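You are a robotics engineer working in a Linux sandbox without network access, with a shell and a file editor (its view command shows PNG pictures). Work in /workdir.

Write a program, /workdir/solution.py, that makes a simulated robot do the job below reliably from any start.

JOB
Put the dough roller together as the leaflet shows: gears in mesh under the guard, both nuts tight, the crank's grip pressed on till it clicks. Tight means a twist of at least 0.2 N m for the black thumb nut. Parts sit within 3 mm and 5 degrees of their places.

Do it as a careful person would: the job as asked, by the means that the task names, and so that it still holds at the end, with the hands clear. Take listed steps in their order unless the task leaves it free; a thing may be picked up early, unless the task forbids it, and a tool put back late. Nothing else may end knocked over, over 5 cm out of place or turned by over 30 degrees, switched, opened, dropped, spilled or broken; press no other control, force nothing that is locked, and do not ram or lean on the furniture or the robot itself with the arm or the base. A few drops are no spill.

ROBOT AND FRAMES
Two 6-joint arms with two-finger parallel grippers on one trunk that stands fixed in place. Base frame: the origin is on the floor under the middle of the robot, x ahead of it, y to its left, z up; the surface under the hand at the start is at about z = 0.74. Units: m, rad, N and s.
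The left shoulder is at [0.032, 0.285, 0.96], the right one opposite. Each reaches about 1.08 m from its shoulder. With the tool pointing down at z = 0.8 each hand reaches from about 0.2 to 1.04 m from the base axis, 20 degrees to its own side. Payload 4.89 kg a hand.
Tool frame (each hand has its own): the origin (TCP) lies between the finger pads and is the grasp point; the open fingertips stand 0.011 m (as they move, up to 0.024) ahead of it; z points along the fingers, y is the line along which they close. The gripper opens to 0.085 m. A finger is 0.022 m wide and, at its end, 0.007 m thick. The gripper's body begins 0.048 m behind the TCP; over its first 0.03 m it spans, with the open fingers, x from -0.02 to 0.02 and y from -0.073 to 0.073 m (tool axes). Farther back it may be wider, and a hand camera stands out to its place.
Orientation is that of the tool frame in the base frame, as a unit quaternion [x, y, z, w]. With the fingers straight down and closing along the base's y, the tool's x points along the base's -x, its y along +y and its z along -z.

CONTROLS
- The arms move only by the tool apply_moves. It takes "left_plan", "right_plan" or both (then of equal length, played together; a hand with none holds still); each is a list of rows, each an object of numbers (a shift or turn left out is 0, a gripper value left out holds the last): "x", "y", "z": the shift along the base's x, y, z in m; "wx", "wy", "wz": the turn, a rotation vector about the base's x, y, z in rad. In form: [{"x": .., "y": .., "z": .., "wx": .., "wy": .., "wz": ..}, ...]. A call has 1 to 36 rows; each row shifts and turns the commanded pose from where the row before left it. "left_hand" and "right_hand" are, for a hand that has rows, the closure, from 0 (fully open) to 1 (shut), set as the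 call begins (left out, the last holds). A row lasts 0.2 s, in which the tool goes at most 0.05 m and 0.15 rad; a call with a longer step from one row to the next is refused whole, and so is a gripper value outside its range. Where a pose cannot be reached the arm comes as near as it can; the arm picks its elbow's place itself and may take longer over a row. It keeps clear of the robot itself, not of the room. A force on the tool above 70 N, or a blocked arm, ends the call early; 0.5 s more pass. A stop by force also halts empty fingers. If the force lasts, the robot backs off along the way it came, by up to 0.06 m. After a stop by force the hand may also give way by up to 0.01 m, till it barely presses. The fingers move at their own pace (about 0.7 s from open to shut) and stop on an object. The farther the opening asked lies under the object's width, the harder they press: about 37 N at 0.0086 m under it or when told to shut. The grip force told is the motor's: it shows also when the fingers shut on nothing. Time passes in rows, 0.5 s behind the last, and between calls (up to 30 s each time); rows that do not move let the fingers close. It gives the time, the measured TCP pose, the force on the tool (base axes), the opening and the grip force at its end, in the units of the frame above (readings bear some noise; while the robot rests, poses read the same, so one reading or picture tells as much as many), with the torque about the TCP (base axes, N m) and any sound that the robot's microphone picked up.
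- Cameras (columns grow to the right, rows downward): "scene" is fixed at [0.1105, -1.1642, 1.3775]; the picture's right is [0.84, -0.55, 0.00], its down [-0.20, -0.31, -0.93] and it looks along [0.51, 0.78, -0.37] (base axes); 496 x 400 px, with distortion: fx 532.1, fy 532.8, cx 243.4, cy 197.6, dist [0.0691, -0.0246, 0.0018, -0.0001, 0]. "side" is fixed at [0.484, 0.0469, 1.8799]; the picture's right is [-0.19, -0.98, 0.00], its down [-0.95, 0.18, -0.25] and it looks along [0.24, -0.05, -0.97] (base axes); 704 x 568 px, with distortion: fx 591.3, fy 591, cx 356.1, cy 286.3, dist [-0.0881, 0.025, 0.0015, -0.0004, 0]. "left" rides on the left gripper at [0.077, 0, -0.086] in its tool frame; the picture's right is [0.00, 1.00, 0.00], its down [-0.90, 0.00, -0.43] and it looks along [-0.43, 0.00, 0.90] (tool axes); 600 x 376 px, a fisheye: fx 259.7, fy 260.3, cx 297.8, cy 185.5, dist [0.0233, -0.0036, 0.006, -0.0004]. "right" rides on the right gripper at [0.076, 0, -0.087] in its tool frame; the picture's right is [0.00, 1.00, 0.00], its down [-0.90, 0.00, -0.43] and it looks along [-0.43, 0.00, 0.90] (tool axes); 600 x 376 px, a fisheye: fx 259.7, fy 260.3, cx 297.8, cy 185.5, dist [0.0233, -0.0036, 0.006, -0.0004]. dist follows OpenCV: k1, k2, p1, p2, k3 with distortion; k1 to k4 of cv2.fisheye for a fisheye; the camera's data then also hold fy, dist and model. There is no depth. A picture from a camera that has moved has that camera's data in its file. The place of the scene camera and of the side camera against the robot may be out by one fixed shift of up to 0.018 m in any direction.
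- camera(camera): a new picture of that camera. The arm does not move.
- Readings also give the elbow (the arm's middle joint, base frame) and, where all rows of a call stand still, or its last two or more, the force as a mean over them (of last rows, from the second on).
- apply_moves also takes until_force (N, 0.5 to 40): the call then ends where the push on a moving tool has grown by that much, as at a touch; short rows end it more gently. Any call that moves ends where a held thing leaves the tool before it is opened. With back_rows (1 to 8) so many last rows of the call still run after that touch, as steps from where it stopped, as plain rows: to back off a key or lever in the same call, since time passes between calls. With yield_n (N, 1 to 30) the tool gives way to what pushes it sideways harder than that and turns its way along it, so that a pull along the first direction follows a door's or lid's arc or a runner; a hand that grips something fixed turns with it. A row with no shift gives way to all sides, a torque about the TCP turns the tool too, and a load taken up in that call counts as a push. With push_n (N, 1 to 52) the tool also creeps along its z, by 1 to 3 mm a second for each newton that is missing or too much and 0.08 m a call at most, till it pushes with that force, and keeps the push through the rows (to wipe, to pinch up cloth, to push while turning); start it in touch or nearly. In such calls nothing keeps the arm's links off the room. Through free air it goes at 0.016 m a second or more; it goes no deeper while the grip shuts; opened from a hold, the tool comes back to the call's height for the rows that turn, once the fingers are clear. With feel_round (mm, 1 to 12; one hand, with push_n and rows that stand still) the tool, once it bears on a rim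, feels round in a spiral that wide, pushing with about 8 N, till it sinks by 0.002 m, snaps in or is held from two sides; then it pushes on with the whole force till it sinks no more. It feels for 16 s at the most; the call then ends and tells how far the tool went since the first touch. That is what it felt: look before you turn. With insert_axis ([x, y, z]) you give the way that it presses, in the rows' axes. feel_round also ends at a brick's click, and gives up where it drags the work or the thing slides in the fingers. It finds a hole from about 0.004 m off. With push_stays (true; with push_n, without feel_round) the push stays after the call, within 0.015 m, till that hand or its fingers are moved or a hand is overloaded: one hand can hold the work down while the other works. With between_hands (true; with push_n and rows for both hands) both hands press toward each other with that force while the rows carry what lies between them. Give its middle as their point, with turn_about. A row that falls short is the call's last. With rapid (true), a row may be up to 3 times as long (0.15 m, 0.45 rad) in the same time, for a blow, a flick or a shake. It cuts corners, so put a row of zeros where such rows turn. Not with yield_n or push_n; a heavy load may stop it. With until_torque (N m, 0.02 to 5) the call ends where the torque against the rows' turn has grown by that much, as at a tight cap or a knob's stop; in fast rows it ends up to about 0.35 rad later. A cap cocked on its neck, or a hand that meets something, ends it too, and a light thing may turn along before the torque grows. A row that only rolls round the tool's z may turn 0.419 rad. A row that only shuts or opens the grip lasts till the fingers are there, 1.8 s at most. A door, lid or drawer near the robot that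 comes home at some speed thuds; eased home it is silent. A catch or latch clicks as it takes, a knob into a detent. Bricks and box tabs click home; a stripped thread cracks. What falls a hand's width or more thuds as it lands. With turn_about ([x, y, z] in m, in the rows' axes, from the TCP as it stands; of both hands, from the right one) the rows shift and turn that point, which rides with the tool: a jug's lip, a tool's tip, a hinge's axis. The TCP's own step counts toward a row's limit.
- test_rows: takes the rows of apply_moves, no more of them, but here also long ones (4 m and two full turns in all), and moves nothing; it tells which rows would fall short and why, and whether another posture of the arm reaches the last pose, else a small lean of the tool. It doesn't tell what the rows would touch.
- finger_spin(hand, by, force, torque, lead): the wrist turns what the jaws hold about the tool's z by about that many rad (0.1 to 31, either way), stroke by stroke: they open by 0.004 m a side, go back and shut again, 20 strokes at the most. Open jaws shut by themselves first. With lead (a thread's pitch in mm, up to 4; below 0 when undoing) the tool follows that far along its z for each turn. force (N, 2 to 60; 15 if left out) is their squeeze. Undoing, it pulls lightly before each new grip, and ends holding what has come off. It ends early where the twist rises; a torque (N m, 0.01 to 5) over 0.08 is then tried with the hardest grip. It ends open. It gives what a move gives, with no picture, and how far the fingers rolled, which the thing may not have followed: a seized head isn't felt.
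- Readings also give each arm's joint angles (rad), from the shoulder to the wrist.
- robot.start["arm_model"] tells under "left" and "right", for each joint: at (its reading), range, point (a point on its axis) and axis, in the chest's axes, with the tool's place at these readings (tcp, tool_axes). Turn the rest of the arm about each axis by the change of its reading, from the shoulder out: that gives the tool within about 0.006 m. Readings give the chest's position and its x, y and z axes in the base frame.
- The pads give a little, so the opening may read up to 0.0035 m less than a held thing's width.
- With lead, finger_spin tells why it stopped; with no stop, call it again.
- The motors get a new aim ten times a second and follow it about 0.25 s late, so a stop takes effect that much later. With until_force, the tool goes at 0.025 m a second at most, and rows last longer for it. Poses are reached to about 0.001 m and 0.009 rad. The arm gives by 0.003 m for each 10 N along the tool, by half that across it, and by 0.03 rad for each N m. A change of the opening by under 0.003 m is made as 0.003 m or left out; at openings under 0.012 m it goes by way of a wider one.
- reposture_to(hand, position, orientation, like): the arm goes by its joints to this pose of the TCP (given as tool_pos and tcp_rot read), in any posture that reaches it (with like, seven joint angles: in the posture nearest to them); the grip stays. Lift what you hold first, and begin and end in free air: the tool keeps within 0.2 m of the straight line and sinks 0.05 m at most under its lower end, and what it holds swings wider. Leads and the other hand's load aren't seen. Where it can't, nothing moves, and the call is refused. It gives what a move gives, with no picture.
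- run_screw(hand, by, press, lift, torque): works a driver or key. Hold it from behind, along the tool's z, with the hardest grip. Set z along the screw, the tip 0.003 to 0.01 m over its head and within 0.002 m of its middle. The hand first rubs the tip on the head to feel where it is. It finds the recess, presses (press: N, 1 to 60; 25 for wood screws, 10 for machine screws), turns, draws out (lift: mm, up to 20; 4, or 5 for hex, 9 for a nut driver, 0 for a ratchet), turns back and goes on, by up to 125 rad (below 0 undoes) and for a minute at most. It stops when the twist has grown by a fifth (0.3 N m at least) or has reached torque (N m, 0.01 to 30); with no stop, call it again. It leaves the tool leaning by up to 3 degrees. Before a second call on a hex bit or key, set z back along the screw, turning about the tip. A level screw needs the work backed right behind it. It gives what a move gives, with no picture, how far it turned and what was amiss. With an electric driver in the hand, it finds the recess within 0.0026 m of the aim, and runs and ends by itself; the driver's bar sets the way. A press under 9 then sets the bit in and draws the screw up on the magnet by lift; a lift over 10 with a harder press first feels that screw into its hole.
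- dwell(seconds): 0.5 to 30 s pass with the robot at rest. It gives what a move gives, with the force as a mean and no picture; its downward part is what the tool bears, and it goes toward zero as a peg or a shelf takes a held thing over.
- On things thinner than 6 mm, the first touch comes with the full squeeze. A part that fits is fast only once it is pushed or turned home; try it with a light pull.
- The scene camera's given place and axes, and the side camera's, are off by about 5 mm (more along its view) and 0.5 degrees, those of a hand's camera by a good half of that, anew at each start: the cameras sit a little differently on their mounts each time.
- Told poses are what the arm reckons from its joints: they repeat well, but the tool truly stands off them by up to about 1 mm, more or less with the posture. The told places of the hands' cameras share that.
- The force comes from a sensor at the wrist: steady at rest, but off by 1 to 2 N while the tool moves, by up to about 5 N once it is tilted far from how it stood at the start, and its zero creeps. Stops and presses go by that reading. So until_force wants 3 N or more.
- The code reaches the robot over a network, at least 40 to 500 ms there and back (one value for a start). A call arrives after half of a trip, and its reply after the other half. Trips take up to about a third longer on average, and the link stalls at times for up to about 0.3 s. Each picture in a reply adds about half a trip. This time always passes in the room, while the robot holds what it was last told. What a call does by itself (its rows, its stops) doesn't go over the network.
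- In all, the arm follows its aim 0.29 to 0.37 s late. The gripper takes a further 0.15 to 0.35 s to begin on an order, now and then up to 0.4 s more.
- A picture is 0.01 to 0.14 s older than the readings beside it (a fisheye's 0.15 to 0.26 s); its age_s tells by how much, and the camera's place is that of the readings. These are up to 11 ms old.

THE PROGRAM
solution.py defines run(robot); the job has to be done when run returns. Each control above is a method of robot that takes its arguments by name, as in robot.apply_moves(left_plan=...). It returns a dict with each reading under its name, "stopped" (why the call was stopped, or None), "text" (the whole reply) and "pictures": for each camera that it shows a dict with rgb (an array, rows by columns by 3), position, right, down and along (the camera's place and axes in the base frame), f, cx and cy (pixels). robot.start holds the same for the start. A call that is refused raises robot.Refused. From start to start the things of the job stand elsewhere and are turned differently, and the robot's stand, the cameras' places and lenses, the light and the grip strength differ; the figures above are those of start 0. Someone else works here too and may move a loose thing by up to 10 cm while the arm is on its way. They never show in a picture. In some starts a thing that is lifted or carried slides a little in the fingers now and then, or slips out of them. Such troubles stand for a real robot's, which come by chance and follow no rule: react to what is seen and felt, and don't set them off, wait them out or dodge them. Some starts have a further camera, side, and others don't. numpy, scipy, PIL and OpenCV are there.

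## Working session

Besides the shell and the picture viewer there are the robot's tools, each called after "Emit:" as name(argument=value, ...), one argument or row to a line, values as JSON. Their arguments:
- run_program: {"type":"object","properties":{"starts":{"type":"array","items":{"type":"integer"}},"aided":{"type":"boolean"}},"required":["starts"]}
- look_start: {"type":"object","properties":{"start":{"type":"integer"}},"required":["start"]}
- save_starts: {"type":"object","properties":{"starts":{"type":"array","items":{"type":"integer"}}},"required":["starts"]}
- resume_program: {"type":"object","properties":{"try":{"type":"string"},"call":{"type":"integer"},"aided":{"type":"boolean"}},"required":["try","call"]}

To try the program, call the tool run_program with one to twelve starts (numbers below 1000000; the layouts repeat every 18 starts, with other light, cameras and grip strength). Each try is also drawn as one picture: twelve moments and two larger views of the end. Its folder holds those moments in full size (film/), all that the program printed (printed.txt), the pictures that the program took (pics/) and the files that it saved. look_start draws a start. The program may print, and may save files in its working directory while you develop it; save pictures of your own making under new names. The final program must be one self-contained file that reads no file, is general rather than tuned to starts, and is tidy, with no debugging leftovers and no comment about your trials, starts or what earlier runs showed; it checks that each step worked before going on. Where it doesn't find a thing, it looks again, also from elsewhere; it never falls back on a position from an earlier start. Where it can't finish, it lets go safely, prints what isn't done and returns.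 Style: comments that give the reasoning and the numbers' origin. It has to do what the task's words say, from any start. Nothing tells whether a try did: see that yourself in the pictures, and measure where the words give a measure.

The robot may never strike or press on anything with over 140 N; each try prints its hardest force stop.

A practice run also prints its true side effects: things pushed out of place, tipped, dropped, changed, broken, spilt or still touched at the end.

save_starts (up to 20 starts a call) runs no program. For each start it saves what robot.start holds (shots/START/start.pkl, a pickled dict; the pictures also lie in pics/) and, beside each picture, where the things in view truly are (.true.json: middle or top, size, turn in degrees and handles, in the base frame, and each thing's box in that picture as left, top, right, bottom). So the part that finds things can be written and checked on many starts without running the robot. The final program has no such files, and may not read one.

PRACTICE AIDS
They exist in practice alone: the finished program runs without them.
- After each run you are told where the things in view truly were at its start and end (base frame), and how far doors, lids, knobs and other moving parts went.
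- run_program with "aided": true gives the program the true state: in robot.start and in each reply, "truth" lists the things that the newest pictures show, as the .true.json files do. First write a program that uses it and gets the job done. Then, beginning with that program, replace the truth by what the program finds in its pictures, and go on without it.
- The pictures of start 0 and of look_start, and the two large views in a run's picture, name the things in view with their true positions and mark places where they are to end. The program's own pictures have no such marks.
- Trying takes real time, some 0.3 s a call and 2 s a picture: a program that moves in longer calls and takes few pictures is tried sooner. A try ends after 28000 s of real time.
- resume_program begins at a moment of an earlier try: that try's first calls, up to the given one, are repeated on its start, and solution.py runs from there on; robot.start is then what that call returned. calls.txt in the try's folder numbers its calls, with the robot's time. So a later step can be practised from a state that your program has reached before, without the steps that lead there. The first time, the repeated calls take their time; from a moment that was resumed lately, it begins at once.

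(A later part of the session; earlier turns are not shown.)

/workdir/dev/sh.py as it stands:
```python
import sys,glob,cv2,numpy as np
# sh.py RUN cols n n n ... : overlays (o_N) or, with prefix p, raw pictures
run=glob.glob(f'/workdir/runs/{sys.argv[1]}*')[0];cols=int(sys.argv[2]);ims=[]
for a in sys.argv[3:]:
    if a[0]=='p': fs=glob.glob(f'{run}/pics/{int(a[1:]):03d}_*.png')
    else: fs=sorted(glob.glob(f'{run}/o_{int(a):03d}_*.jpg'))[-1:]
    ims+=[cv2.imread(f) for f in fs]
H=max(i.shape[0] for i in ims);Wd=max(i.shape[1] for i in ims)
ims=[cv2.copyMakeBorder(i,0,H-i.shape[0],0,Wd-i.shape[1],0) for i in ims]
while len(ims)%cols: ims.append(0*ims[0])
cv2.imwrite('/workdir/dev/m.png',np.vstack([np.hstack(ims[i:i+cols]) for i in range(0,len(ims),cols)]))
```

```bash
cd /workdir && cat src/q_job* dev/debug.py dev/lg.sh dev/ed.py dev/lv.py
```

```text
# ---------------------------------------------------------------------------------------------
# The job
# ---------------------------------------------------------------------------------------------

class Job:
    ATTEMPTS = 6
    # The push (N) at which a loose fit counts as blocked or as seated. Parts slide in the fingers at 19 N.
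    SEATING_FORCE = 8.0
    # Half as much again as the job asks for, as the wrist's reading errs by some hundredths (N m).
    NUT_TORQUE = 0.3
    # The whole machine begins to slide over the table at about this push (N).
    PRESSING_FORCE = 30.0
    # How far a part may be from its seat: what the job allows, less the error of the measurement.
    SEAT_DISTANCE, SEAT_ANGLE = 2.5 * MM, 4.0

    def __init__(self, robot):
        self.arms, self.world = Arms(robot), World()
        self.kinds, self.mover = self.world.kinds, Mover(self.arms, self.world)
        self.eyes = Eyes(self.arms, self.world, self.mover)
        self.handler = Handler(self.arms, self.world, self.mover, self.eyes)
        self.places = leaflet_places(self.kinds)
        self.crank_place, self.grip_place = self.places[-2:]
        self.tight_nuts = []

    def fast(self, place):
        """Whether a part needs no more screwing or pressing. The grip is the only one that snaps."""
        if place is self.grip_place:
            return any("snap" in sound or "click" in sound for sound in self.arms.sounds)
        return place.kind is not self.kinds.nut or place in self.tight_nuts

    def undone(self):
        return [place.name + " (not fast)" * place.filled for place in self.places
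                if not (place.filled and self.fast(place))]

    def work(self):
        self.prepare()
        self.persist(Siting(self.handler, self.places).arrange)
        for place in self.places:
            self.persist(self.do, place)
        self.persist(self.review)

    def finish(self):
        """Sets down what is still held, and takes the hands clear."""
        with contextlib.suppress(Setback):
            self.handler.empty_hands()
        for hand in HANDS:
            with contextlib.suppress(Setback):
                self.mover.park(hand)

    def persist(self, step, *arguments):
        """Repeats a step after a setback, with empty hands and the frame measured anew."""
        for attempt in range(self.ATTEMPTS):
            try:
                if attempt:
                    self.handler.empty_hands()
                    self.eyes.inspect(self.world.frame)
                return step(*arguments)
            except Setback:
                if attempt == self.ATTEMPTS - 1:
                    raise

    def prepare(self):
        for hand in HANDS:
            rise = max(0, Eyes.SURVEY_HEIGHT - self.arms.aim[hand][2, 3])
            self.arms.slide(hand, moved(self.arms.aim[hand], rise * EZ), 0.04)
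        self.eyes.take_stock(self.eyes.get_bearings())

    def do(self, place):
        """One step of the leaflet, from wherever an earlier attempt has left it."""
        self.check(place, [] if place.filled else [self.mover.look(self.fill(place))])
        if not self.fast(place):
            self.check(place, [self.mover.look(self.press_grip() if place is self.grip_place else self.tighten(place))])
        if not self.fast(place):
            raise Setback(f"the {place.kind.name} is not fast")

    def review(self):
        """A last look at the parts that the top plate does not lock in."""
        views = self.eyes.views_of(self.world.frame, 3, 0.33, (40, 60))
        for place in self.places[[place.kind for place in self.places].index(self.kinds.guard):]:
            if place.filled:
                self.check(place, views)
            else:
                self.do(place)

    def start_of(self, thing, place):
        """The stop at which a part is taken. One that is stuck on its way in comes out the same way."""
        frame, items = self.world.frame.pose, self.world.items(thing)
        if thing is place.thing and place.engaged(frame):
            return Stop(thing.kind, thing.pose, items, (place.way - place.offset(frame)) @ frame[:3, :3].T)
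        return Stop(thing.kind, thing.pose, items)

    def fill(self, place):
        """Brings a part to its place, setting it down and taking it anew if need be. Returns the last hand."""
        world = self.world
        if place is self.crank_place and not place.engaged(world.frame.pose):
            # The drive roller turns by some degrees as it settles into its seats.
            place.seat = crank_seat(self.eyes.hexagon_roll())
        if place.thing is None:
            goal = place.stop(world.frame.pose, world.items())
            place.thing = min((thing for thing in world.loose if thing.kind is place.kind),
                              key=lambda thing: plan_carries(self.start_of(thing, place), [goal])[0])
        thing = place.thing
        for _ in range(5):
            self.eyes.inspect(thing)
            start, goal = self.start_of(thing, place), place.stop(world.frame.pose, world.items(thing))
            carry = self.handler.plan(thing, start, [goal])
            if carry is None:
                raise Setback(f"no hand can bring the {thing.kind.name} to its place")
            _, stop, h, j = carry
            self.handler.take(thing, start, h, j)
            if stop is goal:
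                self.fit_in(place, HANDS[h], *goal.choice(h, j))
                return HANDS[h]
            self.handler.set_down(HANDS[h], stop)
        raise Setback(f"the {thing.kind.name} does not come to lie as it should")

    def fit_in(self, place, hand, target, play):
        """Lines the held part up by sight, puts it home and lets go."""
        # The variant of the seat, under the part's symmetry, that the plan chose.
        variant = inverse(self.world.frame.pose @ place.seat) @ target

        def tool_for(off, twist=offset()):
            seat = moved(twisted(place.seat, twist), off)
            return self.world.frame.pose @ seat @ variant @ inverse(self.mover.loads[hand][1])

        self.mover.go(hand, tool_for(place.way[0]))
        try:
            self.line_up(place, hand, lambda: tool_for(place.way[0]))
            self.handler.guarded(hand, tool_for(place.way[1]))
            self.enter(place, hand, tool_for)
        except Setback:
            if self.handler.holds(hand):
                depth = (self.arms.aim[hand] - tool_for(0))[:3, 3] @ self.world.frame.pose[:3, :3] @ place.out
                for off in place.way[::-1]:
                    if off @ place.out > depth:
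                        self.arms.slide(hand, tool_for(off), 0.005)
            raise
        if place.kind is self.kinds.nut:
            self.screw(place, hand)
        if place is self.crank_place:
            self.hang_crank(hand)
        self.handler.release(hand, play)
        place.thing.seat = inverse(self.world.frame.pose) @ place.thing.pose

    def line_up(self, place, hand, wanted):
        """Measures frame and part in one picture, and moves the tool to the pose that wanted() then gives."""
        for _ in range(3):
            view = self.mover.look(hand)
            self.eyes.locate_frame(view)
            self.eyes.locate_held(hand, view)
            if place is self.grip_place:
                self.follow_crank(view)
            corners = apply(self.mover.loads[hand][1], place.kind.shape.corners)
            miss = np.abs(apply(wanted(), corners) - apply(view.tool, corners)).max()
            stopped = miss > 0.25 * MM and self.arms.settle(hand, wanted(), corners[:, 2].max())
            if stopped:
                raise Setback(stopped)
            if miss < 2 * MM:
                return

    def enter(self, place, hand, tool_for):
        """Feels the part in from the last point of its way. Where it is blocked, it tries beside."""
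        for twist in place.tries:
            self.line_up(place, hand, lambda: tool_for(place.way[-1], twist))
            self.arms.slide(hand, tool_for(-3 * MM * place.out, twist), 1.5 * MM, until_force=self.SEATING_FORCE)
            if not self.handler.holds(hand):
                raise Setback(f"the {place.kind.name} has slipped")
            # The arm gives under the push, and the stop leaves the tool where it barely presses.
            short = (self.arms.tool(hand) - tool_for(0, twist))[:3, 3] @ self.world.frame.pose[:3, :3] @ place.out
            L('  enter', twist[:4] * 1e3, round(short * 1e3, 1))  #DBG
            if short < place.rest + self.SEAT_DISTANCE:
                return
            self.arms.slide(hand, tool_for(place.way[-1], twist), 0.004)
        raise Setback(f"the {place.kind.name} does not go in")

    def screw(self, place, hand):
        """Runs a nut down its stud until it is tight. One call of the control makes up to five turns."""
        for _ in range(6):
            stopped = self.arms.call("finger_spin", [hand], hand=hand, by=31, lead=1.0, torque=self.NUT_TORQUE)
            L('  screw', (inverse(self.world.frame.pose @ place.seat) @ self.arms.tool(hand) @ self.mover.loads[hand][1])[:3, 3] * 1e3)  #DBG
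            if "rose to the torque" in str(stopped):
                self.tight_nuts.append(place)
            if stopped:
                break
        self.mover.loads[hand] = place.thing, inverse(self.arms.tool(hand)) @ self.world.frame.pose @ place.seat

    def tighten(self, place):
        """Goes on with a nut that is on its stud but not yet tight. Returns the hand."""
        nut = place.thing
        stop = Stop(nut.kind, nut.pose, self.world.items(nut), (), functools.partial(place.liking, self.world.frame.pose))
        cost, h, j = stop.cheapest()
        if not np.isfinite(cost):
            raise Setback("no hand can turn the nut")
        self.handler.take(nut, stop, h, j)
        self.screw(place, HANDS[h])
        self.handler.release(HANDS[h], stop.choice(h, j)[1])
        return HANDS[h]

    def follow_crank(self, view):
        """Notes how the crank hangs, which sets the grip's place too. Returns its roll."""
        crank, grip = self.crank_place, self.grip_place
        roll = self.eyes.crank_roll(crank.thing, view)
        crank.seat, grip.seat = crank_seat(roll), crank_seat(roll) @ GRIP_ON_CRANK
        self.world.move(crank.thing, self.world.frame.pose @ crank.seat)
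        return roll

    def hang_crank(self, hand):
        """Turns the crank, and the rollers with it, until it hangs straight down as in the leaflet."""
        view = self.mover.look(hand)
        self.eyes.locate_frame(view)
        roll = self.follow_crank(view)
        crank, tool, axis = self.crank_place.thing, self.arms.aim[hand], self.world.frame.pose @ DRIVE_SEAT
        self.mover.loads[hand] = crank, inverse(view.tool) @ crank.pose
        if abs(roll) > 1.5:
            # The shaft rolls up its seat by some degrees before it slides, and would roll back by as much.
            beyond = -roll - 7 * np.sign(roll)
            turns = np.r_[np.linspace(0, beyond, 15), np.linspace(beyond, -roll, 4)]
            self.arms.follow({hand: [axis @ turn(EX, by) @ inverse(axis) @ tool for by in turns]})

    def check(self, place, views):
        """Makes sure that a part sits at its place: in one of the views, or else in one from elsewhere."""
        thing, frame, expected = place.thing, self.world.frame, place.thing.seat
        allowed = self.SEAT_DISTANCE + (0 if self.fast(place) else place.rest)
        views, sightings = list(views), []
        for count in range(len(views) + 3):
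            if count == len(views):
                views.append(self.eyes.view_of_fitted(thing, views))
            self.eyes.locate_frame(views[count])
            if place in (self.crank_place, self.grip_place):
                self.follow_crank(views[count])
            seat = thing.kind.nearest_turn(place.seat, expected)
            seats = [moved(seat, up * place.out) for up in np.arange(0, place.way[-1] @ place.out, 3 * MM)]
            quality = self.eyes.locate_fitted(thing, views[count], seats) / thing.kind.clarity
            distance, angle = thing.kind.misfit(thing.seat, place.seat)
            if quality > Eyes.DOUBTFUL and distance < allowed and angle < self.SEAT_ANGLE:
                return
            sightings.append((quality, thing.seat))
            self.world.move(thing, frame.pose @ expected)
        quality, seat = max(sightings, key=lambda sighting: sighting[0])
        thing.pose, thing.seat, thing.fallen = frame.pose @ seat, None, quality < Eyes.LIKELY
        raise Setback(f"the {thing.kind.name} does not sit at its place")

    def press_grip(self):
        """Pushes on the grip's end with the shut fingertips, as their friction may be too weak for
        the fit, in small steps until it has clicked. Returns the hand."""
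        arms, frame = self.arms, self.world.frame.pose
        stop = pressing_stop(frame, self.grip_place.thing.pose, self.world.items())
        cost, h, j = stop.cheapest()
        if not np.isfinite(cost):
            raise Setback("no hand can push on the grip")
        hand, tool, inward = HANDS[h], stop.pose @ PUSH.grasps[j], frame[:3, 0]
        before = moved(tool, stop.way[0])
        self.mover.park(OTHER[hand])
        arms.open_to(hand, 0)
        self.mover.go(hand, before @ shift(z=-Stop.RUN_IN))
        try:
            self.handler.guarded(hand, before)
            idle = arms.force(hand)
            arms.slide(hand, moved(tool, 0.016 * inward), 1.5 * MM, until_force=6)
            # Each step adds about 3 N. Two more follow the click, to take the grip fully home.
            extra = 2
            for _ in range(16):
                L('  push', round((idle - arms.force(hand)) @ inward, 1), (arms.tool(hand) - tool)[:3, 3] @ frame[:3, :3] * 1e3, self.fast(self.grip_place))  #DBG
                extra -= self.fast(self.grip_place)
                if extra < 0 or (idle - arms.force(hand)) @ inward > self.PRESSING_FORCE:
                    break
                arms.slide(hand, moved(arms.aim[hand], 1.2 * MM * inward))
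        finally:
            arms.slide(hand, before, 0.004)
            self.handler.withdraw(hand, 0.05)
        return hand


def run(robot):
    job = Job(robot)
    try:
        job.work()
    except Setback as setback:
        print(f"Stopped: {setback}. Not done: {', '.join(job.undone()) or 'the last look at the whole'}.")
    else:
        print("The dough roller is put together.")
    finally:
        job.finish()


# ---- development harness ----
import pickle, time, os, traceback
np.set_printoptions(precision=2, suppress=True, linewidth=200)
_LOG = open('log.txt', 'w'); _N = [0]; _J = []
def L(*a):
    print(f'[{_N[0]}]', *a, file=_LOG); _LOG.flush()
def _tw(A, B, axes=np.eye(3)):
    t = twist_between(A, B); return f'{t[:3] @ axes * 1e3} {np.degrees(t[3:] @ axes)}'
def _overlay(v, items, target=None, span=None, N=420, others=(), gamma=.75):
    eye = v.camera[:3, 3]
    if target is None: target = apply(items[0][1], items[0][0].middle)
    if span is None: span = max(items[0][0].radius * 2.3, .07)
    d = unit(target - eye); up = -v.camera[:3, 1]
    r = unit(np.cross(d, up)); dn = np.cross(d, r); g = (np.arange(N) - N / 2 + .5) * span / N
    uv = v.project(target + g[None, :, None] * r + g[:, None, None] * dn).astype(np.float32)
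    im = cv2.remap(v.rgb, uv[..., 0], uv[..., 1], cv2.INTER_CUBIC); im = np.ascontiguousarray((255 * (im / 255.) ** gamma).astype(np.uint8)[..., ::-1])
    for k, (sh, T) in enumerate(items):
        P, _ = v.visible_edges(sh, T, [o for o in list(items) + list(others) if o[1] is not T]); Y = apply(T, P) - eye
        s = np.linalg.norm(target - eye) / np.maximum(Y @ d, 1e-3); q = np.c_[(Y @ r) * s, (Y @ dn) * s] * N / span + N / 2 - .5
        for x in q[(np.abs(q) < 2 * N).all(1)]: cv2.circle(im, tuple(int(a) for a in x * 16), 15, [(0, 255, 0), (255, 0, 255)][min(k, 1)], -1, cv2.LINE_AA, 4)
    return im
def _shot(tag, v, thing):
    W = _J[0].world
    im = _overlay(v, [(thing.kind.shape, thing.pose), (W.frame.kind.shape, W.frame.pose)][:1 + (thing is not W.frame)], others=W.items(thing, W.frame))
    cv2.putText(im, f'{v.n} {tag}', (5, 18), 0, .6, (0, 255, 255), 2); cv2.imwrite(f'o_{v.n:03d}_{tag}.jpg', im)
class _Proxy:
    def __init__(s, robot): s.r = robot; s.Refused = robot.Refused; s.start = robot.start
    def __getattr__(s, name):
        f = getattr(s.r, name)
        def g(**k):
            try: r = f(**k)
            except s.Refused as e:
                L('REFUSED', name, e); raise
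            _N[0] += 1
            if name != 'camera':
                hs = [h for h in HANDS if h + '_plan' in k or k.get('hand') == h]
                opts = {a: b for a, b in k.items() if not a.endswith('_plan')}
                if opts or r['stopped'] or r.get('heard'):
                    L('   .', name[:5], len(k.get(hs[0] + '_plan', ())) if hs else '', opts, f"t={r['clock']}", *[f"F{np.array(r[h + '_wrist_force'])} M{np.array(r[h + '_moment'])} w{r[h + '_grip_width']*1e3:.1f}" for h in hs], (r['stopped'] or '')[:160], r.get('heard') or '')
                if name != 'apply_moves' or 'push_n' in k: L('   TEXT', [x for x in r['text'].split('\n') if x[:4] not in ('left', 'righ', 'ches', 'cloc')])
            return r
        return g
def _wrap(cls, name):
    def deco(w):
        f = getattr(cls, name); setattr(cls, name, lambda *a, **k: w(f, *a, **k))
    return deco
_Q = [0, 0]; _judge = judge
def judge(*a):
    _Q[:] = _judge(*a); return tuple(_Q)
_refine = refine
def refine(*a, **k):
    T, q = _refine(*a, **k); _Q[0] = q; return T, q
@_wrap(Arms, 'look')
def _(f, s, hand, known):
    v = f(s, hand, known); v.n = _N[0]
    pickle.dump((hand, v.tool, v.opening, _state()), open(f'v_{v.n:03d}.pkl', 'wb'))
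    return v
@_wrap(Arms, 'settle')
def _(f, s, hand, goal, *a, **k):
    n = _N[0]; r = f(s, hand, goal, *a, **k); L('  settle', _N[0] - n, _tw(goal, s.tool(hand))); return r
@_wrap(Eyes, 'measure')
def _(f, s, thing, views, off, *a):
    T = thing.pose; r = f(s, thing, views, off, *a); L('  measure', thing.kind.name, [v.n for v in views], r, f'q{_Q[0]/thing.kind.clarity:.2f}', _tw(T, thing.pose)); _shot('m', views[-1], thing); return r
@_wrap(Eyes, 'locate_frame')
def _(f, s, view, *a):
    T = s.world.frame.pose
    try: return f(s, view, *a)
    finally: L('  frame', f'q{_Q[0]/s.world.frame.kind.clarity:.2f}', _tw(T, s.world.frame.pose, T[:3, :3]))
@_wrap(Eyes, 'locate_held')
def _(f, s, hand, view, *a):
    thing, T = s.mover.loads[hand]
    try: return f(s, hand, view, *a)
    finally:
        m = shift(*thing.kind.shape.middle); L('  held', f'q{_Q[0]/thing.kind.clarity:.2f}', _tw(T @ m, s.mover.loads[hand][1] @ m)); _shot('h', view, thing)
@_wrap(Eyes, 'locate_fitted')
def _(f, s, thing, view, seats):
    views = [view]; T = s.world.frame.pose @ seats[0]; q = f(s, thing, view, seats); L('  fitted', thing.kind.name, f'q{q/thing.kind.clarity:.2f}', _tw(T, thing.pose, s.world.frame.pose[:3, :3]), 'seat', (inverse(s.world.frame.pose) @ thing.pose)[:3, 3] * 1e3); _shot('f', views[-1], thing); return q
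@_wrap(Eyes, 'crank_roll')
def _(f, *a):
    r = f(*a); L('  crank roll', round(r, 1)); return r
@_wrap(Eyes, 'hexagon_roll')
def _(f, *a):
    r = f(*a); L('  hexagon roll', round(r, 1)); return r
@_wrap(Eyes, 'find_again')
def _(f, s, thing):
    L('FIND AGAIN', thing.kind.name); T = thing.pose; r = f(s, thing); L('  found', _tw(T, thing.pose)); return r
@_wrap(Eyes, 'take_stock')
def _(f, s, *a):
    f(s, *a)
    for t in s.world.things: L('STOCK', t.kind.name, t.middle * 1e3, f'q{t.quality/t.kind.clarity:.2f}')
@_wrap(Handler, 'grab')
def _(f, s, hand, thing, grasp, width, play, *a, **k):
    t = thing.pose @ grasp; L(' grab', hand, thing.kind.name, f'lean{np.degrees(np.arccos(-t[2, 2] * .99999)):.0f} w{width*1e3:.1f} play{play*1e3:.0f}', apply(grasp, EZ * finger_lead(width)) * 1e3); return f(s, hand, thing, grasp, width, play, *a, **k)
@_wrap(Handler, 'set_down')
def _(f, s, hand, stop):
    L(' set_down', hand, stop.pose[:3, 3] * 1e3); return f(s, hand, stop)
@_wrap(Siting, 'choose')
def _(f, s):
    t = time.process_time(); site = f(s); L('SITE', 'stay' if site is None else _tw(s.world.frame.pose, site), f'cpu{time.process_time()-t:.0f}'); return site
@_wrap(Job, 'persist')
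def _(f, s, step, *a):
    def logged(*a):
        pickle.dump(_state(), open(f's_{_N[0]:03d}.pkl', 'wb'))
        L('STEP', step.__name__, getattr(a[0], 'name', '') if a else '', f"t={s.arms.reading['clock']} cpu{time.process_time():.0f}")
        try: return step(*a)
        except Setback as e:
            L('SETBACK', str(e)[:200], '<', ' '.join(x.name for x in traceback.extract_tb(e.__traceback__) if x.name not in ('_', '<lambda>', 'logged')), '>'); _S.append(str(e)[:50]); raise
    if RESUME and a and a[0].filled and s.fast(a[0]): return
    return f(s, logged, *a)
_S = []
def _state():
    J = _J[0]; W = J.world; ix = W.things.index
    return dict(things=[(t.kind.name, t.pose, t.seat, t.fallen) for t in W.things], mounts=dict(J.arms.mounts), told=J.arms.told_mounts, bounds=W.bounds, aim=dict(J.arms.aim),
                places=[(ix(p.thing) if p.thing in W.things else None, p.seat) for p in J.places], loads={h: l and (ix(l[0]), l[1]) for h, l in J.mover.loads.items()}, grasps=dict(J.handler.grasps), tight=[J.places.index(p) for p in J.tight_nuts], sounds=list(J.arms.sounds))
def _restore(J, st):
    W = J.world; K = {k.name: k for k in vars(J.kinds).values() if isinstance(k, Kind)}; W.unseen = []; W.things = []
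    for n, T, seat, fallen in st['things']:
        t = Thing(K[n], T); t.seat, t.fallen = seat, fallen; W.things.append(t)
    J.arms.mounts.update(st['mounts']); J.arms.told_mounts = st['told']; W.bounds = st['bounds']; J.arms.aim.update(st['aim']); J.handler.grasps.update(st['grasps'])
    for p, (i, seat) in zip(J.places, st['places']): p.thing, p.seat = None if i is None else W.things[i], seat
    J.tight_nuts = [J.places[k] for k in st.get('tight', (8, 9))]; J.arms.sounds = st.get('sounds', [])
    for h, l in st['loads'].items(): J.mover.loads[h] = l and (W.things[l[0]], l[1])
@_wrap(Job, '__init__')
def _(f, s, robot):
    f(s, robot); _J[:] = [s]
    if RESUME:
        _restore(s, pickle.load(open(RESUME, 'rb'))); _N[0] = int(RESUME.split('_')[-1][:-4]); s.prepare = lambda: None
        if s.world.fitted: Siting.arrange = lambda s: None
_run = run
def run(robot):
    try: _run(_Proxy(robot))
    except Exception:
        L(traceback.format_exc()); print(traceback.format_exc()[-600:])
    J = _J[0]; L('END', f"t={J.arms.reading['clock']} cpu{time.process_time():.0f}", J.arms.sounds); pickle.dump(_state(), open(f's_{_N[0]:03d}.pkl', 'wb'))
    print('calls', _N[0], 'setbacks', _S)
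RESUME = None
#!/bin/sh
# lg.sh RUN FROM TO : the log without the routine lines
awk -v a=${2:-0} -v b=${3:-99999} '{n=substr($1,2)+0} n>=a&&n<=b' $( [ -d /workdir/runs/$1 ] && echo /workdir/runs/$1/log.txt || ls /workdir/runs/$1*/log.txt | head -1) | grep -v "apply [0-9]* {'.*_hand'" | grep -v "{'until_force': \(7.0\|20\)}.* w[0-9.]*  $" | sed 's/the force on the tool changed by as much as was asked.*/FORCE/; s/until_force/uf/; s/  */ /g' | cut -c1-${4:-210}
def ed(f,*pairs):
    p=f if '/' in f else [x for x in __import__('glob').glob('/workdir/src/*.py') if x.split('/')[-1].startswith(f)][0];s=open(p).read()
    for a,b in zip(pairs[::2],pairs[1::2]):
        assert s.count(a)==1,(s.count(a),a);s=s.replace(a,b)
    open(p,'w').write(s)
exec(open('/workdir/dev/core.py').read())
import sys,os
from PIL import Image
K=Kinds();KN={k.name:k for k in vars(K).values() if isinstance(k,Kind)}
def rundir(r): return glob.glob(f'/workdir/runs/{r}')[0] if glob.glob(f'/workdir/runs/{r}') else glob.glob(f'/workdir/runs/{r}*')[0]
def load(r,n,off=0):
    d=rundir(r);hand,tool,op,st=pickle.load(open(f'{d}/v_{n:03d}.pkl','rb'))
    vs=sorted(int(f.split('_')[-1][:-4]) for f in glob.glob(d+'/v_*.pkl'));ps=sorted((f for f in glob.glob(d+'/pics/*t.json') if '/000_' not in f and 'true' not in f),key=lambda f:int(f.split('/')[-1].split('_')[0]))
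    f=ps[len(ps)-len(vs)+vs.index(n)];p=json.load(open(f));p['rgb']=np.array(Image.open(f[:-4]+'png').convert('RGB'))
    v=View(hand,p,st['mounts'],tool,op);v.tag=str(n);v.n=n
    W=World.__new__(World);W.kinds=K;W.things=[];W.unseen=[];W.bounds=st['bounds']
    for nm,T,seat,f in st['things']:
        t=Thing(KN[nm],T);t.seat=seat;W.things.append(t)
    v.known=W.items();v.load=st['loads'][hand] and (W.things[st['loads'][hand][0]],st['loads'][hand][1])
    return v,W

def raw(r,*ns,cols=3):
    ims=[]
    for n in ns:
        im=np.ascontiguousarray(load(r,n)[0].rgb[...,::-1]);cv2.putText(im,str(n),(5,18),0,.6,(0,255,255),2);ims.append(im)
    sheet(ims,min(cols,len(ims)))
def tw(A,B,ax=None):
    ax=A[:3,:3] if ax is None else ax
    return twist_between(A,B)@np.kron(np.eye(2),ax)*[1e3,1e3,1e3,57.3,57.3,57.3]
```

```bash
cd /workdir && dev/lg.sh 017_start5 | grep -n "STEP\|SETBACK\|SITE\|FIND" | cut -c1-200
```

```text
19:[73] STEP arrange t=208.6 cpu27
20:[73] SITE stay cpu7
21:[73] STEP do drive roller t=208.6 cpu34
35:[99] STEP do bronze block at the gears' end t=309.5 cpu37
39:[110] SETBACK the bronze block is not where it was < do fill take grab >
41:[115] STEP do bronze block at the gears' end t=360.4 cpu38
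43:[120] FIND AGAIN bronze block
60:[154] STEP do bronze block at the crank's end t=476.5 cpu42
75:[181] STEP do top roller t=563.5 cpu44
89:[208] STEP do keeper at the gears' end t=634.7 cpu47
103:[235] STEP do keeper at the crank's end t=716.1 cpu49
117:[260] STEP do guard t=789.2 cpu51
137:[308] STEP do top plate t=933.9 cpu55
151:[333] STEP do thumb nut at the gears' end t=1007.7 cpu57
174:[360] STEP do thumb nut at the crank's end t=1230.2 cpu59
205:[399] STEP do dough table t=1498.2 cpu62
224:[433] STEP do dough table t=1594.4 cpu67
238:[461] STEP do crank t=1667.7 cpu70
381:[630] SETBACK the crank does not sit at its place < do check >
383:[634] STEP do crank t=2037.2 cpu88
385:[638] FIND AGAIN crank
662:[1003] SETBACK the crank does not go in < do fill fit_in enter >
```

```bash
cd /workdir && dev/lg.sh 017_start5 461 720 170 | head -150
```

```text
[461] frame q0.94 [-0.38 -0.13 0.01] [ 0. -0. 0.06]
[461] fitted dough table q1.23 [-0.15 -0.13 0.6 ] [0.01 0.62 0.42] seat [ -0.15 -60.13 14.6 ]
[461] STEP do crank t=1667.7 cpu70
[469] hexagon roll -9.0
[473] measure crank [471, 473] True q1.03 [-0.41 0.17 -0.01] [ 0. -0. 0.09]
[473] grab right crank lean30 w23.9 play9 [2. 0. 9.54]
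[478] measure crank [478] True q0.81 [ 1.39 -2.42 -0.02] [-0.01 0. 0.07]
[485] frame q1.07 [ 0.3 -0.73 -0.01] [-0. 0. 0.09]
[485] held q0.22 [-0.7 0.19 0.04] [-0.14 0.27 -0.13]
[488] settle 3 [ 0.54 0.31 -0.88] [ 0.05 0.07 -0.13]
[490] frame q1.15 [-0.23 -0.02 0. ] [0. 0. 0.01]
[490] held q0.26 [-0.28 0.04 -0.03] [0.05 0.15 0.02]
[492] settle 2 [-0.22 -0.02 0.35] [-0.08 0.04 0.2 ]
[493] . apply 20 {'uf': 8.0} t=1766.9 F[ 2.3 0.1 -4.1] M[-0.24 -0.11 -0.09] w23.9 stopped in row 8 (right hand): FORCE
[493] enter [0. 0. 0. 0.] 18.0
[495] frame q1.14 [0.1 0.21 0. ] [-0. 0. 0.]
[495] SLID -1.8 4.6
[495] held q0.31 [1.27 0.95 1.44] [-0.57 3.65 -1.06]
[498] settle 3 [ 0.45 -0.1 0.13] [ 0.37 -0.1 0.15]
[499] frame q1.07 [-0.07 -0.13 0. ] [-0. 0. 0.05]
[499] held q0.19 [-0.05 0.07 -0.02] [-0.09 -0.05 -0.18]
[500] settle 1 [ 0.03 -0.06 -0.41] [-0.5 -0.2 0.16]
[501] . apply 20 {'uf': 8.0} t=1781.1 F[ 3.2 2.7 -1. ] M[-0.25 -0.22 -0.07] w23.9 stopped in row 13 (right hand): FORCE
[501] enter [0. 0. 0. 0.] 9.0
[503] frame q1.10 [0.15 0.05 0. ] [-0. 0. -0.04]
[503] SLID 5.0 9.1
[503] held q0.18 [1.41 0.11 1.73] [-0.01 4.3 -0.23]
[506] settle 3 [-0.14 -0.4 -0.04] [-0.15 0.39 0.13]
[507] frame q0.94 [ 0. -0.18 -0. ] [-0. 0. -0.02]
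[507] held q0.28 [-0.05 -0.07 -0.11] [ 0.07 -0.14 -0.01]
[510] settle 3 [ 0.05 -0.33 0.3 ] [-0.13 -0.14 -0.03]
[511] . apply 20 {'uf': 8.0} t=1798.4 F[ 1.3 1.8 -2.8] M[-0.2 -0.02 -0.04] w23.9 stopped in row 8 (right hand): FORCE
[511] enter [ 0. 0. 0. 61.09] 18.5
[513] frame q0.97 [-0.28 -0.08 -0. ] [-0. 0. -0.06]
[513] held q0.28 [0.89 0.18 1.65] [-0.06 3.24 -0.31]
[516] settle 3 [-0.01 -0.81 0.53] [ 0.09 -0.25 0.16]
[517] frame q0.91 [0.02 0.08 0. ] [-0. 0. -0.01]
[517] held q0.29 [0.13 0.02 0.19] [-0.02 0.46 -0.08]
[520] settle 3 [0.43 0.39 0.13] [-0.15 0.14 -0.24]
[521] . apply 20 {'uf': 8.0} t=1815.9 F[ 2.9 -0.2 -1.4] M[-0.22 -0.1 -0.1 ] w23.9 stopped in row 12 (right hand): FORCE
[521] enter [ 0. 0. 0. -61.09] 11.3
[523] frame q0.94 [-0.01 -0.05 0. ] [-0. 0. 0.03]
[523] SLID -2.6 4.9
[523] held q0.32 [2.33 0.29 1.94] [-0.14 5.61 -0.34]
[526] settle 3 [0.21 0.32 0.07] [-0.17 0.11 -0.04]
[527] frame q0.66 [-0.01 -0.13 0. ] [-0. 0. -0.07]
[527] SLID 8.1 18.1
[527] held q0.34 [5.03 0. 9.51] [-0.15 13.02 0.2 ]
[529] settle 2 [-0.03 0.36 -0.06] [ 0.02 -0.11 -0.25]
[530] frame q0.68 [0.23 0.16 0. ] [0. 0. 0.06]
[530] held q0.18 [ 0.13 0.05 -0.04] [-0.07 0.06 0.02]
[533] settle 3 [-0.12 0.05 -0.28] [ 0.02 0.05 -0.11]
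[534] . apply 20 {'uf': 8.0} t=1837.6 F[ 1.1 0.4 -2.9] M[-0.14 0.15 -0.04] w23.9 stopped in row 7 (right hand): FORCE
[534] enter [ 0. 0. 0. 122.17] 19.2
[536] frame q0.75 [0.12 0.01 0.01] [0. 0. 0.03]
[536] held q0.28 [-0.06 -0.08 -0.23] [-0.01 -0.34 0.17]
[539] settle 3 [ 0.14 -0.26 -0.14] [-0.31 -0.06 -0.19]
[540] frame q0.53 [-0.5 0.07 0. ] [-0. 0. -0.12]
[540] held q0.28 [ 0.05 -0.05 -0.12] [ 0.03 -0.02 0.08]
[542] settle 2 [-0.57 0.19 -0.32] [-0.07 -0.35 0.18]
[543] . apply 20 {'uf': 8.0} t=1852.7 F[ 1.3 0.7 -2.8] M[-0.26 0.07 -0.12] w23.9 stopped in row 7 (right hand): FORCE
[543] enter [ 0. 0. 0. -122.17] 18.5
[545] frame q0.52 [ 0.04 -0.18 0. ] [-0. 0. -0.04]
[545] held q0.34 [ 0.27 -0.01 -0.07] [ 0.04 0.11 -0.02]
[548] settle 3 [-0.27 -0.16 -0.29] [-0.21 -0.14 0.03]
[549] frame q0.47 [-0. -0.1 0. ] [0. 0. 0.09]
[549] held q0.26 [-0.05 -0.02 -0.13] [-0.02 -0.08 0.1 ]
[552] settle 3 [-0.3 0.28 0.2 ] [ 0.27 -0.06 -0.05]
[553] . apply 21 {'uf': 8.0} t=1870.4 F[ 0.5 0.2 -0.6] M[-0.23 0.13 -0.11] w23.9 stopped in row 12 (right hand): FORCE
[553] enter [0. 0. 0.9 0. ] 12.0
[555] frame q0.51 [0.13 0.36 0. ] [-0. 0. 0.12]
[555] held q0.31 [-0.13 -0.04 -0.05] [0.01 0.16 0.07]
[558] settle 3 [-0.41 0.02 0.36] [ 0.14 -0. -0.03]
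[559] . apply 21 {'uf': 8.0} t=1881.3 F[ 0.5 0.1 -2.5] M[-0.18 0.08 -0.08] w23.9 stopped in row 7 (right hand): FORCE
[559] enter [ 0. 0. -0.9 0. ] 19.2
[561] frame q0.50 [-0.07 -0.04 0. ] [0. 0. 0.02]
[561] held q0.30 [-0.07 -0.01 -0.05] [-0.02 0.1 0.06]
[564] settle 3 [ 0.67 -0.8 -0.54] [-0.16 0.38 0.15]
[565] . apply 20 {'uf': 8.0} t=1891.5 F[ 1.1 0.4 -2.7] M[-0.18 0.18 -0.09] w23.9 stopped in row 7 (right hand): FORCE
[565] enter [0. 0.9 0. 0. ] 19.1
[567] frame q0.49 [ 0.04 -0.1 0. ] [ 0. 0. -0.01]
[567] held q0.26 [ 0.03 -0.01 -0.05] [-0.01 0. 0.04]
[569] settle 2 [-0.05 -0.12 0.01] [ 0.27 0.14 -0.11]
[570] . apply 20 {'uf': 8.0} t=1900.0 F[ 0.9 0.3 -2.8] M[-0.18 0.14 -0.07] w23.9 stopped in row 7 (right hand): FORCE
[570] enter [ 0. -0.9 0. 0. ] 18.7
[572] frame q0.50 [ 0.01 -0.01 0.01] [-0. 0. -0.04]
[572] held q0.26 [ 0.02 -0.04 -0.07] [ 0.02 -0.04 0.05]
[574] settle 2 [0.29 0. 0.01] [ 0.24 0.04 -0.07]
[575] frame q0.54 [0.2 0.06 0. ] [-0. 0. 0.04]
[575] held q0.43 [ 0.14 -0. -0.03] [-0.04 0.15 0.04]
[578] settle 3 [ 0.07 0.65 -0.12] [0.17 0.03 0.05]
[579] . apply 20 {'uf': 8.0} t=1915.2 F[ 1.5 -0.2 -2.3] M[-0.07 0.15 0.03] w23.9 stopped in row 7 (right hand): FORCE
[579] enter [ 0. 0. 0. 183.26] 18.9
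[581] frame q0.55 [0. 0.28 0.01] [-0. 0. 0.03]
[581] held q0.29 [-0.04 -0.01 -0.15] [-0.05 -0.22 0.09]
[582] settle 1 [-0.03 0.11 -0.08] [-0.06 -0.15 0.17]
[583] frame q0.88 [-0.38 -0.23 0. ] [-0. 0. -0.24]
[583] SLID -1.9 1.9
[583] held q0.20 [-10.16 0.4 -3.56] [ -0.29 -11.68 -0.39]
[585] settle 2 [ 0.05 0.01 -0.23] [-0.17 -0.16 0.1 ]
[586] frame q0.84 [ 0.3 -0.14 -0. ] [-0. 0. 0.01]
[586] SLID 0.2 9.6
[586] held q0.46 [-1.29 -1.04 3.74] [ 0.7 -2.64 0.86]
[587] settle 1 [ 0.05 -0.05 -0.48] [-0.19 -0.07 0.19]
[588] . apply 20 {'uf': 8.0} t=1929.9 F[ 2.3 -0.1 -3.6] M[-0.25 0.04 -0.12] w23.9 stopped in row 7 (right hand): FORCE
[588] enter [ 0. 0. 0. -183.26] 18.2
[590] frame q1.02 [-0.24 0.26 -0. ] [-0. 0. 0.]
[590] held q0.39 [ 0. -0.18 -0.12] [ 0.18 -0.14 0.07]
[593] settle 3 [-0.4 -0.67 -0.2 ] [-0.27 -0.06 0.1 ]
[594] frame q0.76 [-0.15 -0.19 0. ] [0. 0. 0.04]
[594] SLID 2.7 13.3
[594] held q0.36 [ 3.76 -0.36 13.46] [ 0.2 14.4 0.36]
[596] settle 2 [ 0.06 0.23 -0.06] [-0.27 0.07 0.15]
[597] frame q0.45 [0.26 0.01 0. ] [-0. 0. 0.09]
[597] held q0.23 [0.07 0.12 0.04] [-0.11 0.06 -0.1 ]
[599] settle 2 [ 0.31 0.08 -0.27] [ 0.04 0.14 -0.27]
[600] . apply 20 {'uf': 8.0} t=1950.7 F[ 1. -0.4 -3.1] M[-0.01 0.1 0.03] w23.9 stopped in row 10 (right hand): FORCE
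[600] enter [ 0. 0. 0. 244.35] 15.0
[602] frame q0.48 [-0. 0.25 0. ] [-0. 0. 0.1]
[602] held q0.18 [ 0.31 0.17 -0.05] [-0.13 -0.2 -0.03]
[605] settle 3 [0.69 0.56 0.43] [-0.09 -0.19 0.05]
[606] frame q0.94 [-0.1 -0.21 0. ] [-0. 0. -0.21]
[606] SLID 0.6 11.5
[606] held q0.29 [-17.88 -0.07 -4.43] [ -0.01 -16.49 0.11]
[609] settle 3 [-0.14 0.28 0.43] [-0. 0.18 0.12]
[610] frame q1.00 [ 0.01 -0.17 -0. ] [-0. 0. -0.04]
[610] SLID 13.5 19.5
[610] held q0.29 [-5.39 -0.25 5.45] [ 0.2 -0.22 -0.18]
[613] settle 3 [ 0.23 -0.12 0.27] [-0.12 -0.32 0.18]
[614] . apply 20 {'uf': 8.0} t=1977.5 F[ 1.5 0.5 -2.7] M[-0.28 0. -0.16] w23.9 stopped in row 20 (right hand): FORCE
[614] enter [ 0. 0. 0. -244.35] -0.1
[615] frame q1.03 [-0.24 -0.04 0. ] [ 0. 0. -0.05]
[615] crank roll -30.6
[619] frame q0.93 [ 0.42 -0.34 -0. ] [-0. 0. -0.22]
[619] crank roll 6.7
[619] fitted crank q0.09 [-5.72 -0.42 -0.12] [0.51 0.37 0.06] seat [-100.72 -0.42 97.98]
[623] frame q0.86 [-0.24 2.23 0. ] [ 0. -0. 0.3]
[623] crank roll 6.7
[623] fitted crank q0.19 [1.52 0.15 0.1 ] [-0.31 0.07 -0.11] seat [-93.48 0.15 98.2 ]
[627] frame q0.91 [ 0.59 -1.36 -0.01] [ 0. 0. -0.02]
[627] crank roll 10.5
[627] fitted crank q0.18 [0.57 1.31 0.37] [-1.25 0.17 0.16] seat [-94.43 1.31 98.47]
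[630] frame q1.01 [ 1.27 0.44 -0. ] [-0. -0. 0.01]
[630] crank roll 0.6
[630] fitted crank q0.03 [-11.84 -0.19 0.15] [0.19 0.12 0.01] seat [-106.84 -0.19 98.25]
[630] SETBACK the crank does not sit at its place < do check >
[634] measure frame [632, 634] True q0.96 [-1.74 0.34 -0.03] [-0.05 -0.04 0.12]
[634] STEP do crank t=2037.2 cpu88
[638] measure crank [636, 638] False q0.31 [0. 0. 0.] [0. 0. 0.]
[638] FIND AGAIN crank
```

```bash
cd /workdir && python3 dev/sh.py 017_start5 4 478 485 490 495 499 503 513 527
```

```text
(no output)
```

View /workdir/dev/m.png

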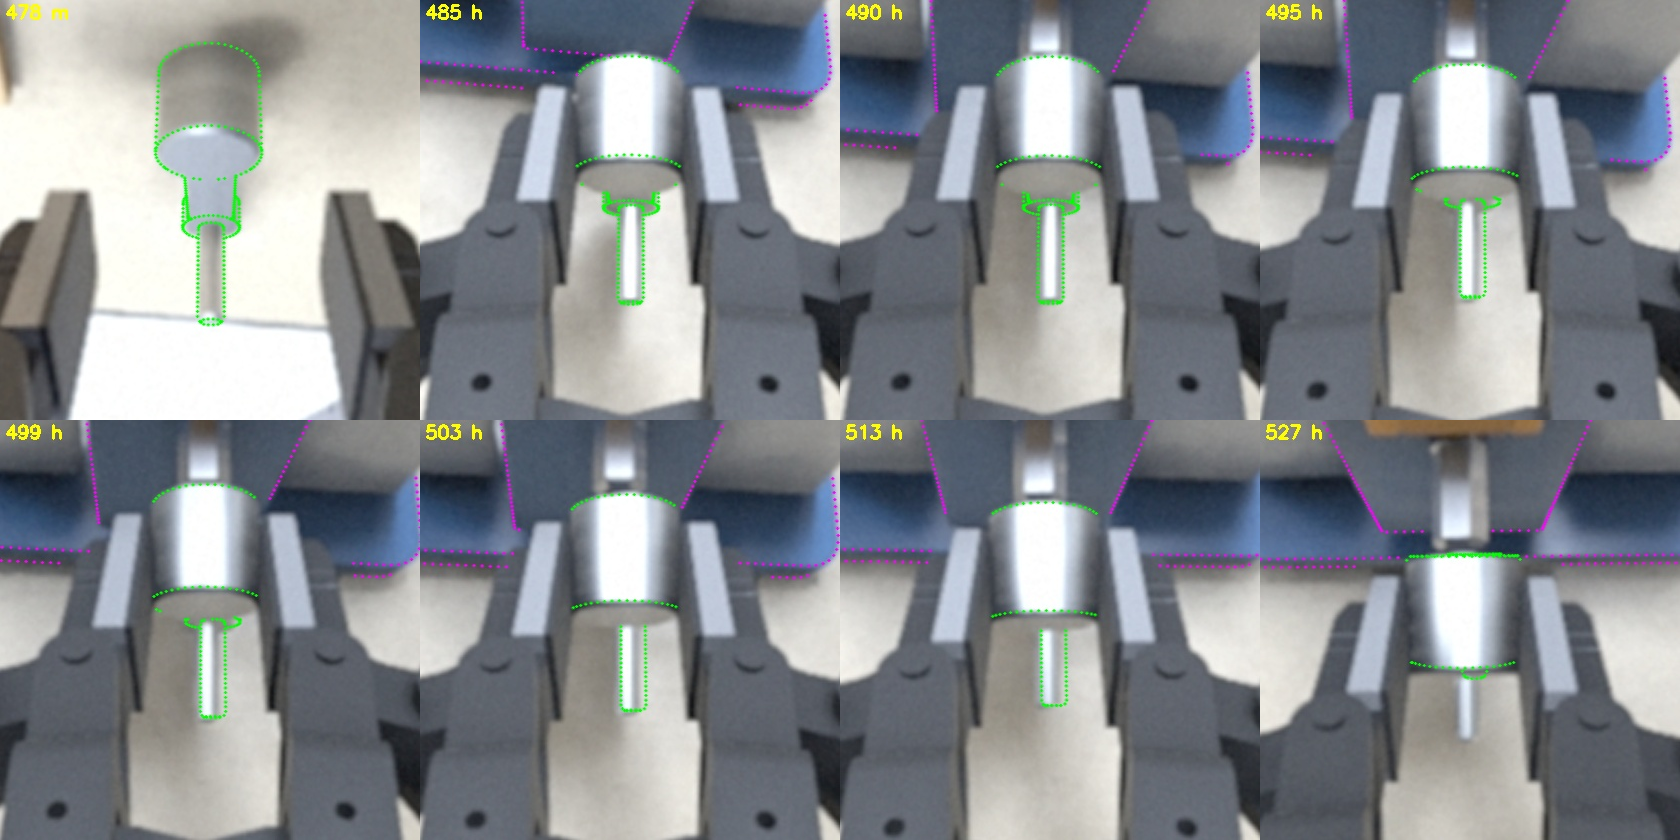

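```bash
cd /workdir && for r in 5 2 19; do echo == $r; grep -A3 " grab " runs/017_start$r/log.txt | grep "grab\|measure" | sed 's/  */ /g' | paste - - | cut -c1-170; done
```

```text
== 5
[78] grab right drive roller lean15 w33.8 play9 [ 9.67 0. -8.69]	[83] measure drive roller [83] True q1.37 [ 0.88 -1.89 -0.02] [-0.01 0.02 0.1 ]
[105] grab left bronze block lean0 w20.9 play9 [ 0. 0. 19.4]	[110] measure bronze block [110] False q0.00 [0. 0. 0.] [0. 0. 0.]
[110] SETBACK the bronze block is not where it was < do fill take grab >	[115] measure frame [113, 115] True q0.99 [-0.25 1.1 -0.02] [-0.01 -0.08 0.12]
[130] grab left bronze block lean0 w20.9 play9 [ 0. 0. 19.4]	[135] measure bronze block [135] True q1.29 [-0.44 1.22 -0.01] [-0. 0.01 0.41]
[159] grab left bronze block lean0 w20.9 play9 [ 0. 0. 19.4]	[163] measure bronze block [163] True q1.19 [-1.15 0.57 -0.01] [0.01 0. 0.07]
[186] grab left top roller lean7 w33.8 play9 [12. -1.17 -8.92]	[189] measure top roller [189] True q1.29 [-0.27 0.1 -0.02] [-0.04 0.01 -0.13]
[213] grab left keeper lean0 w20.9 play9 [ 0. 0. 18.]	[218] measure keeper [218] True q1.07 [-0.75 0.22 -0. ] [ 0. -0. -0.05]
[240] grab left keeper lean15 w20.9 play9 [ 0. -1.55 13.2 ]	[244] measure keeper [244] True q1.32 [-0.16 0.97 -0.01] [ 0. 0. -0.52]
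[265] grab left guard lean15 w54.8 play9 [-1.93 0. 80.52]	[270] measure guard [270] True q1.04 [-0.42 -0.24 -0.06] [-0.01 -0.02 -0.08]
[286] grab left guard lean60 w54.8 play9 [ 0. 0. 134.]	[289] measure guard [289] True q1.31 [-0.69 0.34 -0.04] [ 0. -0. 0.01]
[313] grab left top plate lean0 w56.0 play9 [ 0. 0. -4.]	[317] measure top plate [317] True q1.22 [-1.14 0.63 0.02] [ 0. -0.01 0.05]
[338] grab left thumb nut lean0 w25.9 play9 [0. 0. 4.7]	[341] measure thumb nut [341] True q1.12 [ 0.06 0.35 -0.01] [0. 0. 0.03]
[365] grab left thumb nut lean0 w25.9 play9 [0. 0. 4.7]	[368] measure thumb nut [368] True q1.17 [ 0.54 0.19 -0.01] [0. 0. 0.07]
[390] grab left thumb nut lean0 w25.9 play9 [0. 0. 7.2]	[404] grab right dough table lean0 w4.0 play9 [-66.9 0. 100. ]
[407] measure dough table [407] True q1.02 [0.01 0.53 0.01] [ 0.01 0.01 -0.12]	[439] grab right dough table lean0 w4.0 play9 [-66.9 0. 100. ]
[442] measure dough table [442] True q1.22 [ 0.16 -0.01 0.08] [-0.03 -0.03 0.01]	[473] grab right crank lean30 w23.9 play9 [2. 0. 9.54]
[478] measure crank [478] True q0.81 [ 1.39 -2.42 -0.02] [-0.01 0. 0.07]	[648] grab right crank lean7 w8.0 play4 [68. -1. 28.]
[652] measure crank [652] True q0.80 [ 0.3 -0.43 -0.93] [1.62 3.01 0.63]	[667] grab right crank lean30 w8.0 play4 [68. -0.87 27.5 ]
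[670] measure crank [670] True q0.96 [-1.68 0.45 -0.06] [-0.01 0.01 -0.44]	[686] grab right crank lean30 w23.9 play9 [2. 0. 9.54]
[689] measure crank [689] True q0.64 [0.59 1.6 0.01] [-0.02 0.01 0.03]	
== 2
[78] grab left drive roller lean8 w33.8 play9 [12. -1.17 -8.92]	[81] measure drive roller [81] True q1.21 [-0.21 -0.12 0. ] [-0.03 -0.01 0.04]
[103] grab left bronze block lean0 w20.9 play9 [ 0. 0. 19.4]	[108] measure bronze block [108] True q1.30 [-1.4 -0.53 -0.01] [ 0.01 -0. 0.47]
[130] grab right bronze block lean15 w20.9 play9 [ 0. -2.59 19.74]	[133] measure bronze block [133] True q1.29 [0.08 0.35 0. ] [ 0.01 0. -0.12]
[161] grab left top roller lean0 w33.8 play9 [12. -2.33 -8.69]	[164] measure top roller [164] True q1.52 [-0.19 0.08 -0.03] [-0.04 0. 0.02]
[187] grab right keeper lean0 w20.9 play9 [ 0. 0. 16.]	[190] measure keeper [190] True q1.17 [ 0. -0. 0.01] [-0. -0. 0.]
[218] grab right keeper lean15 w20.9 play9 [ 0. -1.55 13.2 ]	[221] measure keeper [221] True q1.50 [-0.15 -0.46 0.01] [0.01 0. 0.01]
[242] grab right guard lean15 w54.8 play9 [ 1.55 0. 128.2 ]	[245] measure guard [245] True q1.19 [ 0.04 -0.24 0.01] [ 0.07 -0.02 0.57]
[268] grab right top plate lean0 w56.0 play9 [ 0. 0. -4.]	[271] measure top plate [271] True q1.20 [0.13 0.42 0.09] [-0.04 0. -0.04]
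[320] grab left thumb nut lean0 w25.9 play9 [0. 0. 4.7]	[323] measure thumb nut [323] True q1.21 [0.33 0.24 0. ] [0.01 0.01 0.06]
[350] grab left thumb nut lean0 w25.9 play9 [0. 0. 4.7]	[353] measure thumb nut [353] True q1.16 [-0.12 -0.18 -0. ] [-0. 0.01 -0.02]
[379] grab right dough table lean0 w4.0 play9 [-66.9 0. 100. ]	[382] measure dough table [382] True q1.29 [ 0.11 -0.17 0.04] [-0.1 -0.03 0.05]
[407] grab left dough table lean30 w4.0 play9 [-66.9 -1. 106.27]	[412] measure dough table [412] True q1.21 [-0.76 -0.38 -0.03] [-0.2 -0.09 0.14]
[427] grab left dough table lean0 w4.0 play9 [-66.9 0. 100. ]	[430] measure dough table [430] True q1.32 [0.2 0.68 0.04] [ 0.1 -0.04 0.02]
[461] grab right crank lean30 w23.9 play9 [2. 0. 9.54]	[466] measure crank [466] True q0.95 [0.92 1.17 0. ] [-0. -0. 0.37]
[490] grab left crank grip lean4 w22.9 play9 [ 6. 0. 38.]	[493] measure crank grip [493] True q1.27 [-0.48 0.17 -0.02] [0. 0. 0.01]
== 19
[77] grab left drive roller lean7 w33.8 play9 [12. -1.17 -8.92]	[80] measure drive roller [80] True q1.06 [ 0.25 -0.15 0.01] [-0.01 0.01 0.05]
[103] grab left bronze block lean0 w20.9 play9 [ 0. 0. 19.4]	[108] measure bronze block [108] True q1.28 [ 0.54 -0.03 0.01] [-0. 0.01 0.25]
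[130] grab right bronze block lean30 w20.9 play9 [ 0. -5. 20.74]	[133] measure bronze block [133] True q1.16 [-0.06 0.93 -0.03] [ 0. 0.01 -0.08]
[233] grab right bronze block lean30 w20.9 play9 [ 0. -5. 20.74]	[236] measure bronze block [236] True q1.18 [-0.15 0.78 -0.02] [-0. 0. -0.12]
[261] grab left top roller lean8 w33.8 play9 [12. -1.17 -8.92]	[264] measure top roller [264] True q1.30 [0.15 0.03 0. ] [-0.02 0.02 0.12]
[292] grab left keeper lean0 w20.9 play9 [ 0. 0. 16.]	[297] measure keeper [297] True q1.24 [ 1.03 -0.36 0.01] [-0. -0. 0.61]
[319] grab left keeper lean15 w20.9 play9 [ 0. -0.78 16.1 ]	[322] measure keeper [322] True q1.14 [ 0.81 -0.06 0.01] [-0.01 -0. -0.03]
[345] grab right guard lean0 w54.8 play9 [ 0. 0. 122.]	[348] measure guard [348] True q1.31 [ 0.5 -0.21 -0.04] [ 0.04 -0.02 0.08]
[371] grab right top plate lean0 w56.0 play9 [ 0. 0. -4.]	[374] measure top plate [374] True q1.14 [-0.12 0.62 0.04] [-0.01 0. -0.15]
[406] grab left thumb nut lean0 w25.9 play9 [0. 0. 4.7]	[409] measure thumb nut [409] True q1.18 [0.02 0.2 0. ] [0. 0.01 0.02]
[437] grab left thumb nut lean0 w25.9 play9 [0. 0. 4.7]	[440] measure thumb nut [440] True q1.15 [-0.05 0. -0. ] [-0. 0.01 0. ]
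[465] grab right dough table lean0 w4.0 play9 [-66.9 0. 100. ]	[468] measure dough table [468] True q1.11 [-0.81 0.08 0.05] [ 0.06 -0.01 0.41]
[496] grab right dough table lean0 w4.0 play9 [-66.9 0. 100. ]	[499] measure dough table [499] True q1.15 [ 0.04 0.04 -0.01] [-0. -0.02 0.71]
[531] grab left crank lean30 w23.9 play9 [2. 0. 9.54]	[534] measure crank [534] True q1.18 [ 0.02 0.7 -0.01] [-0.01 -0. 0.05]
[558] grab left crank grip lean4 w22.9 play9 [ 6. 0. 38.]	[562] measure crank grip [562] True q1.19 [-0.43 -0.6 -0.01] [-0. -0. 0.05]
```

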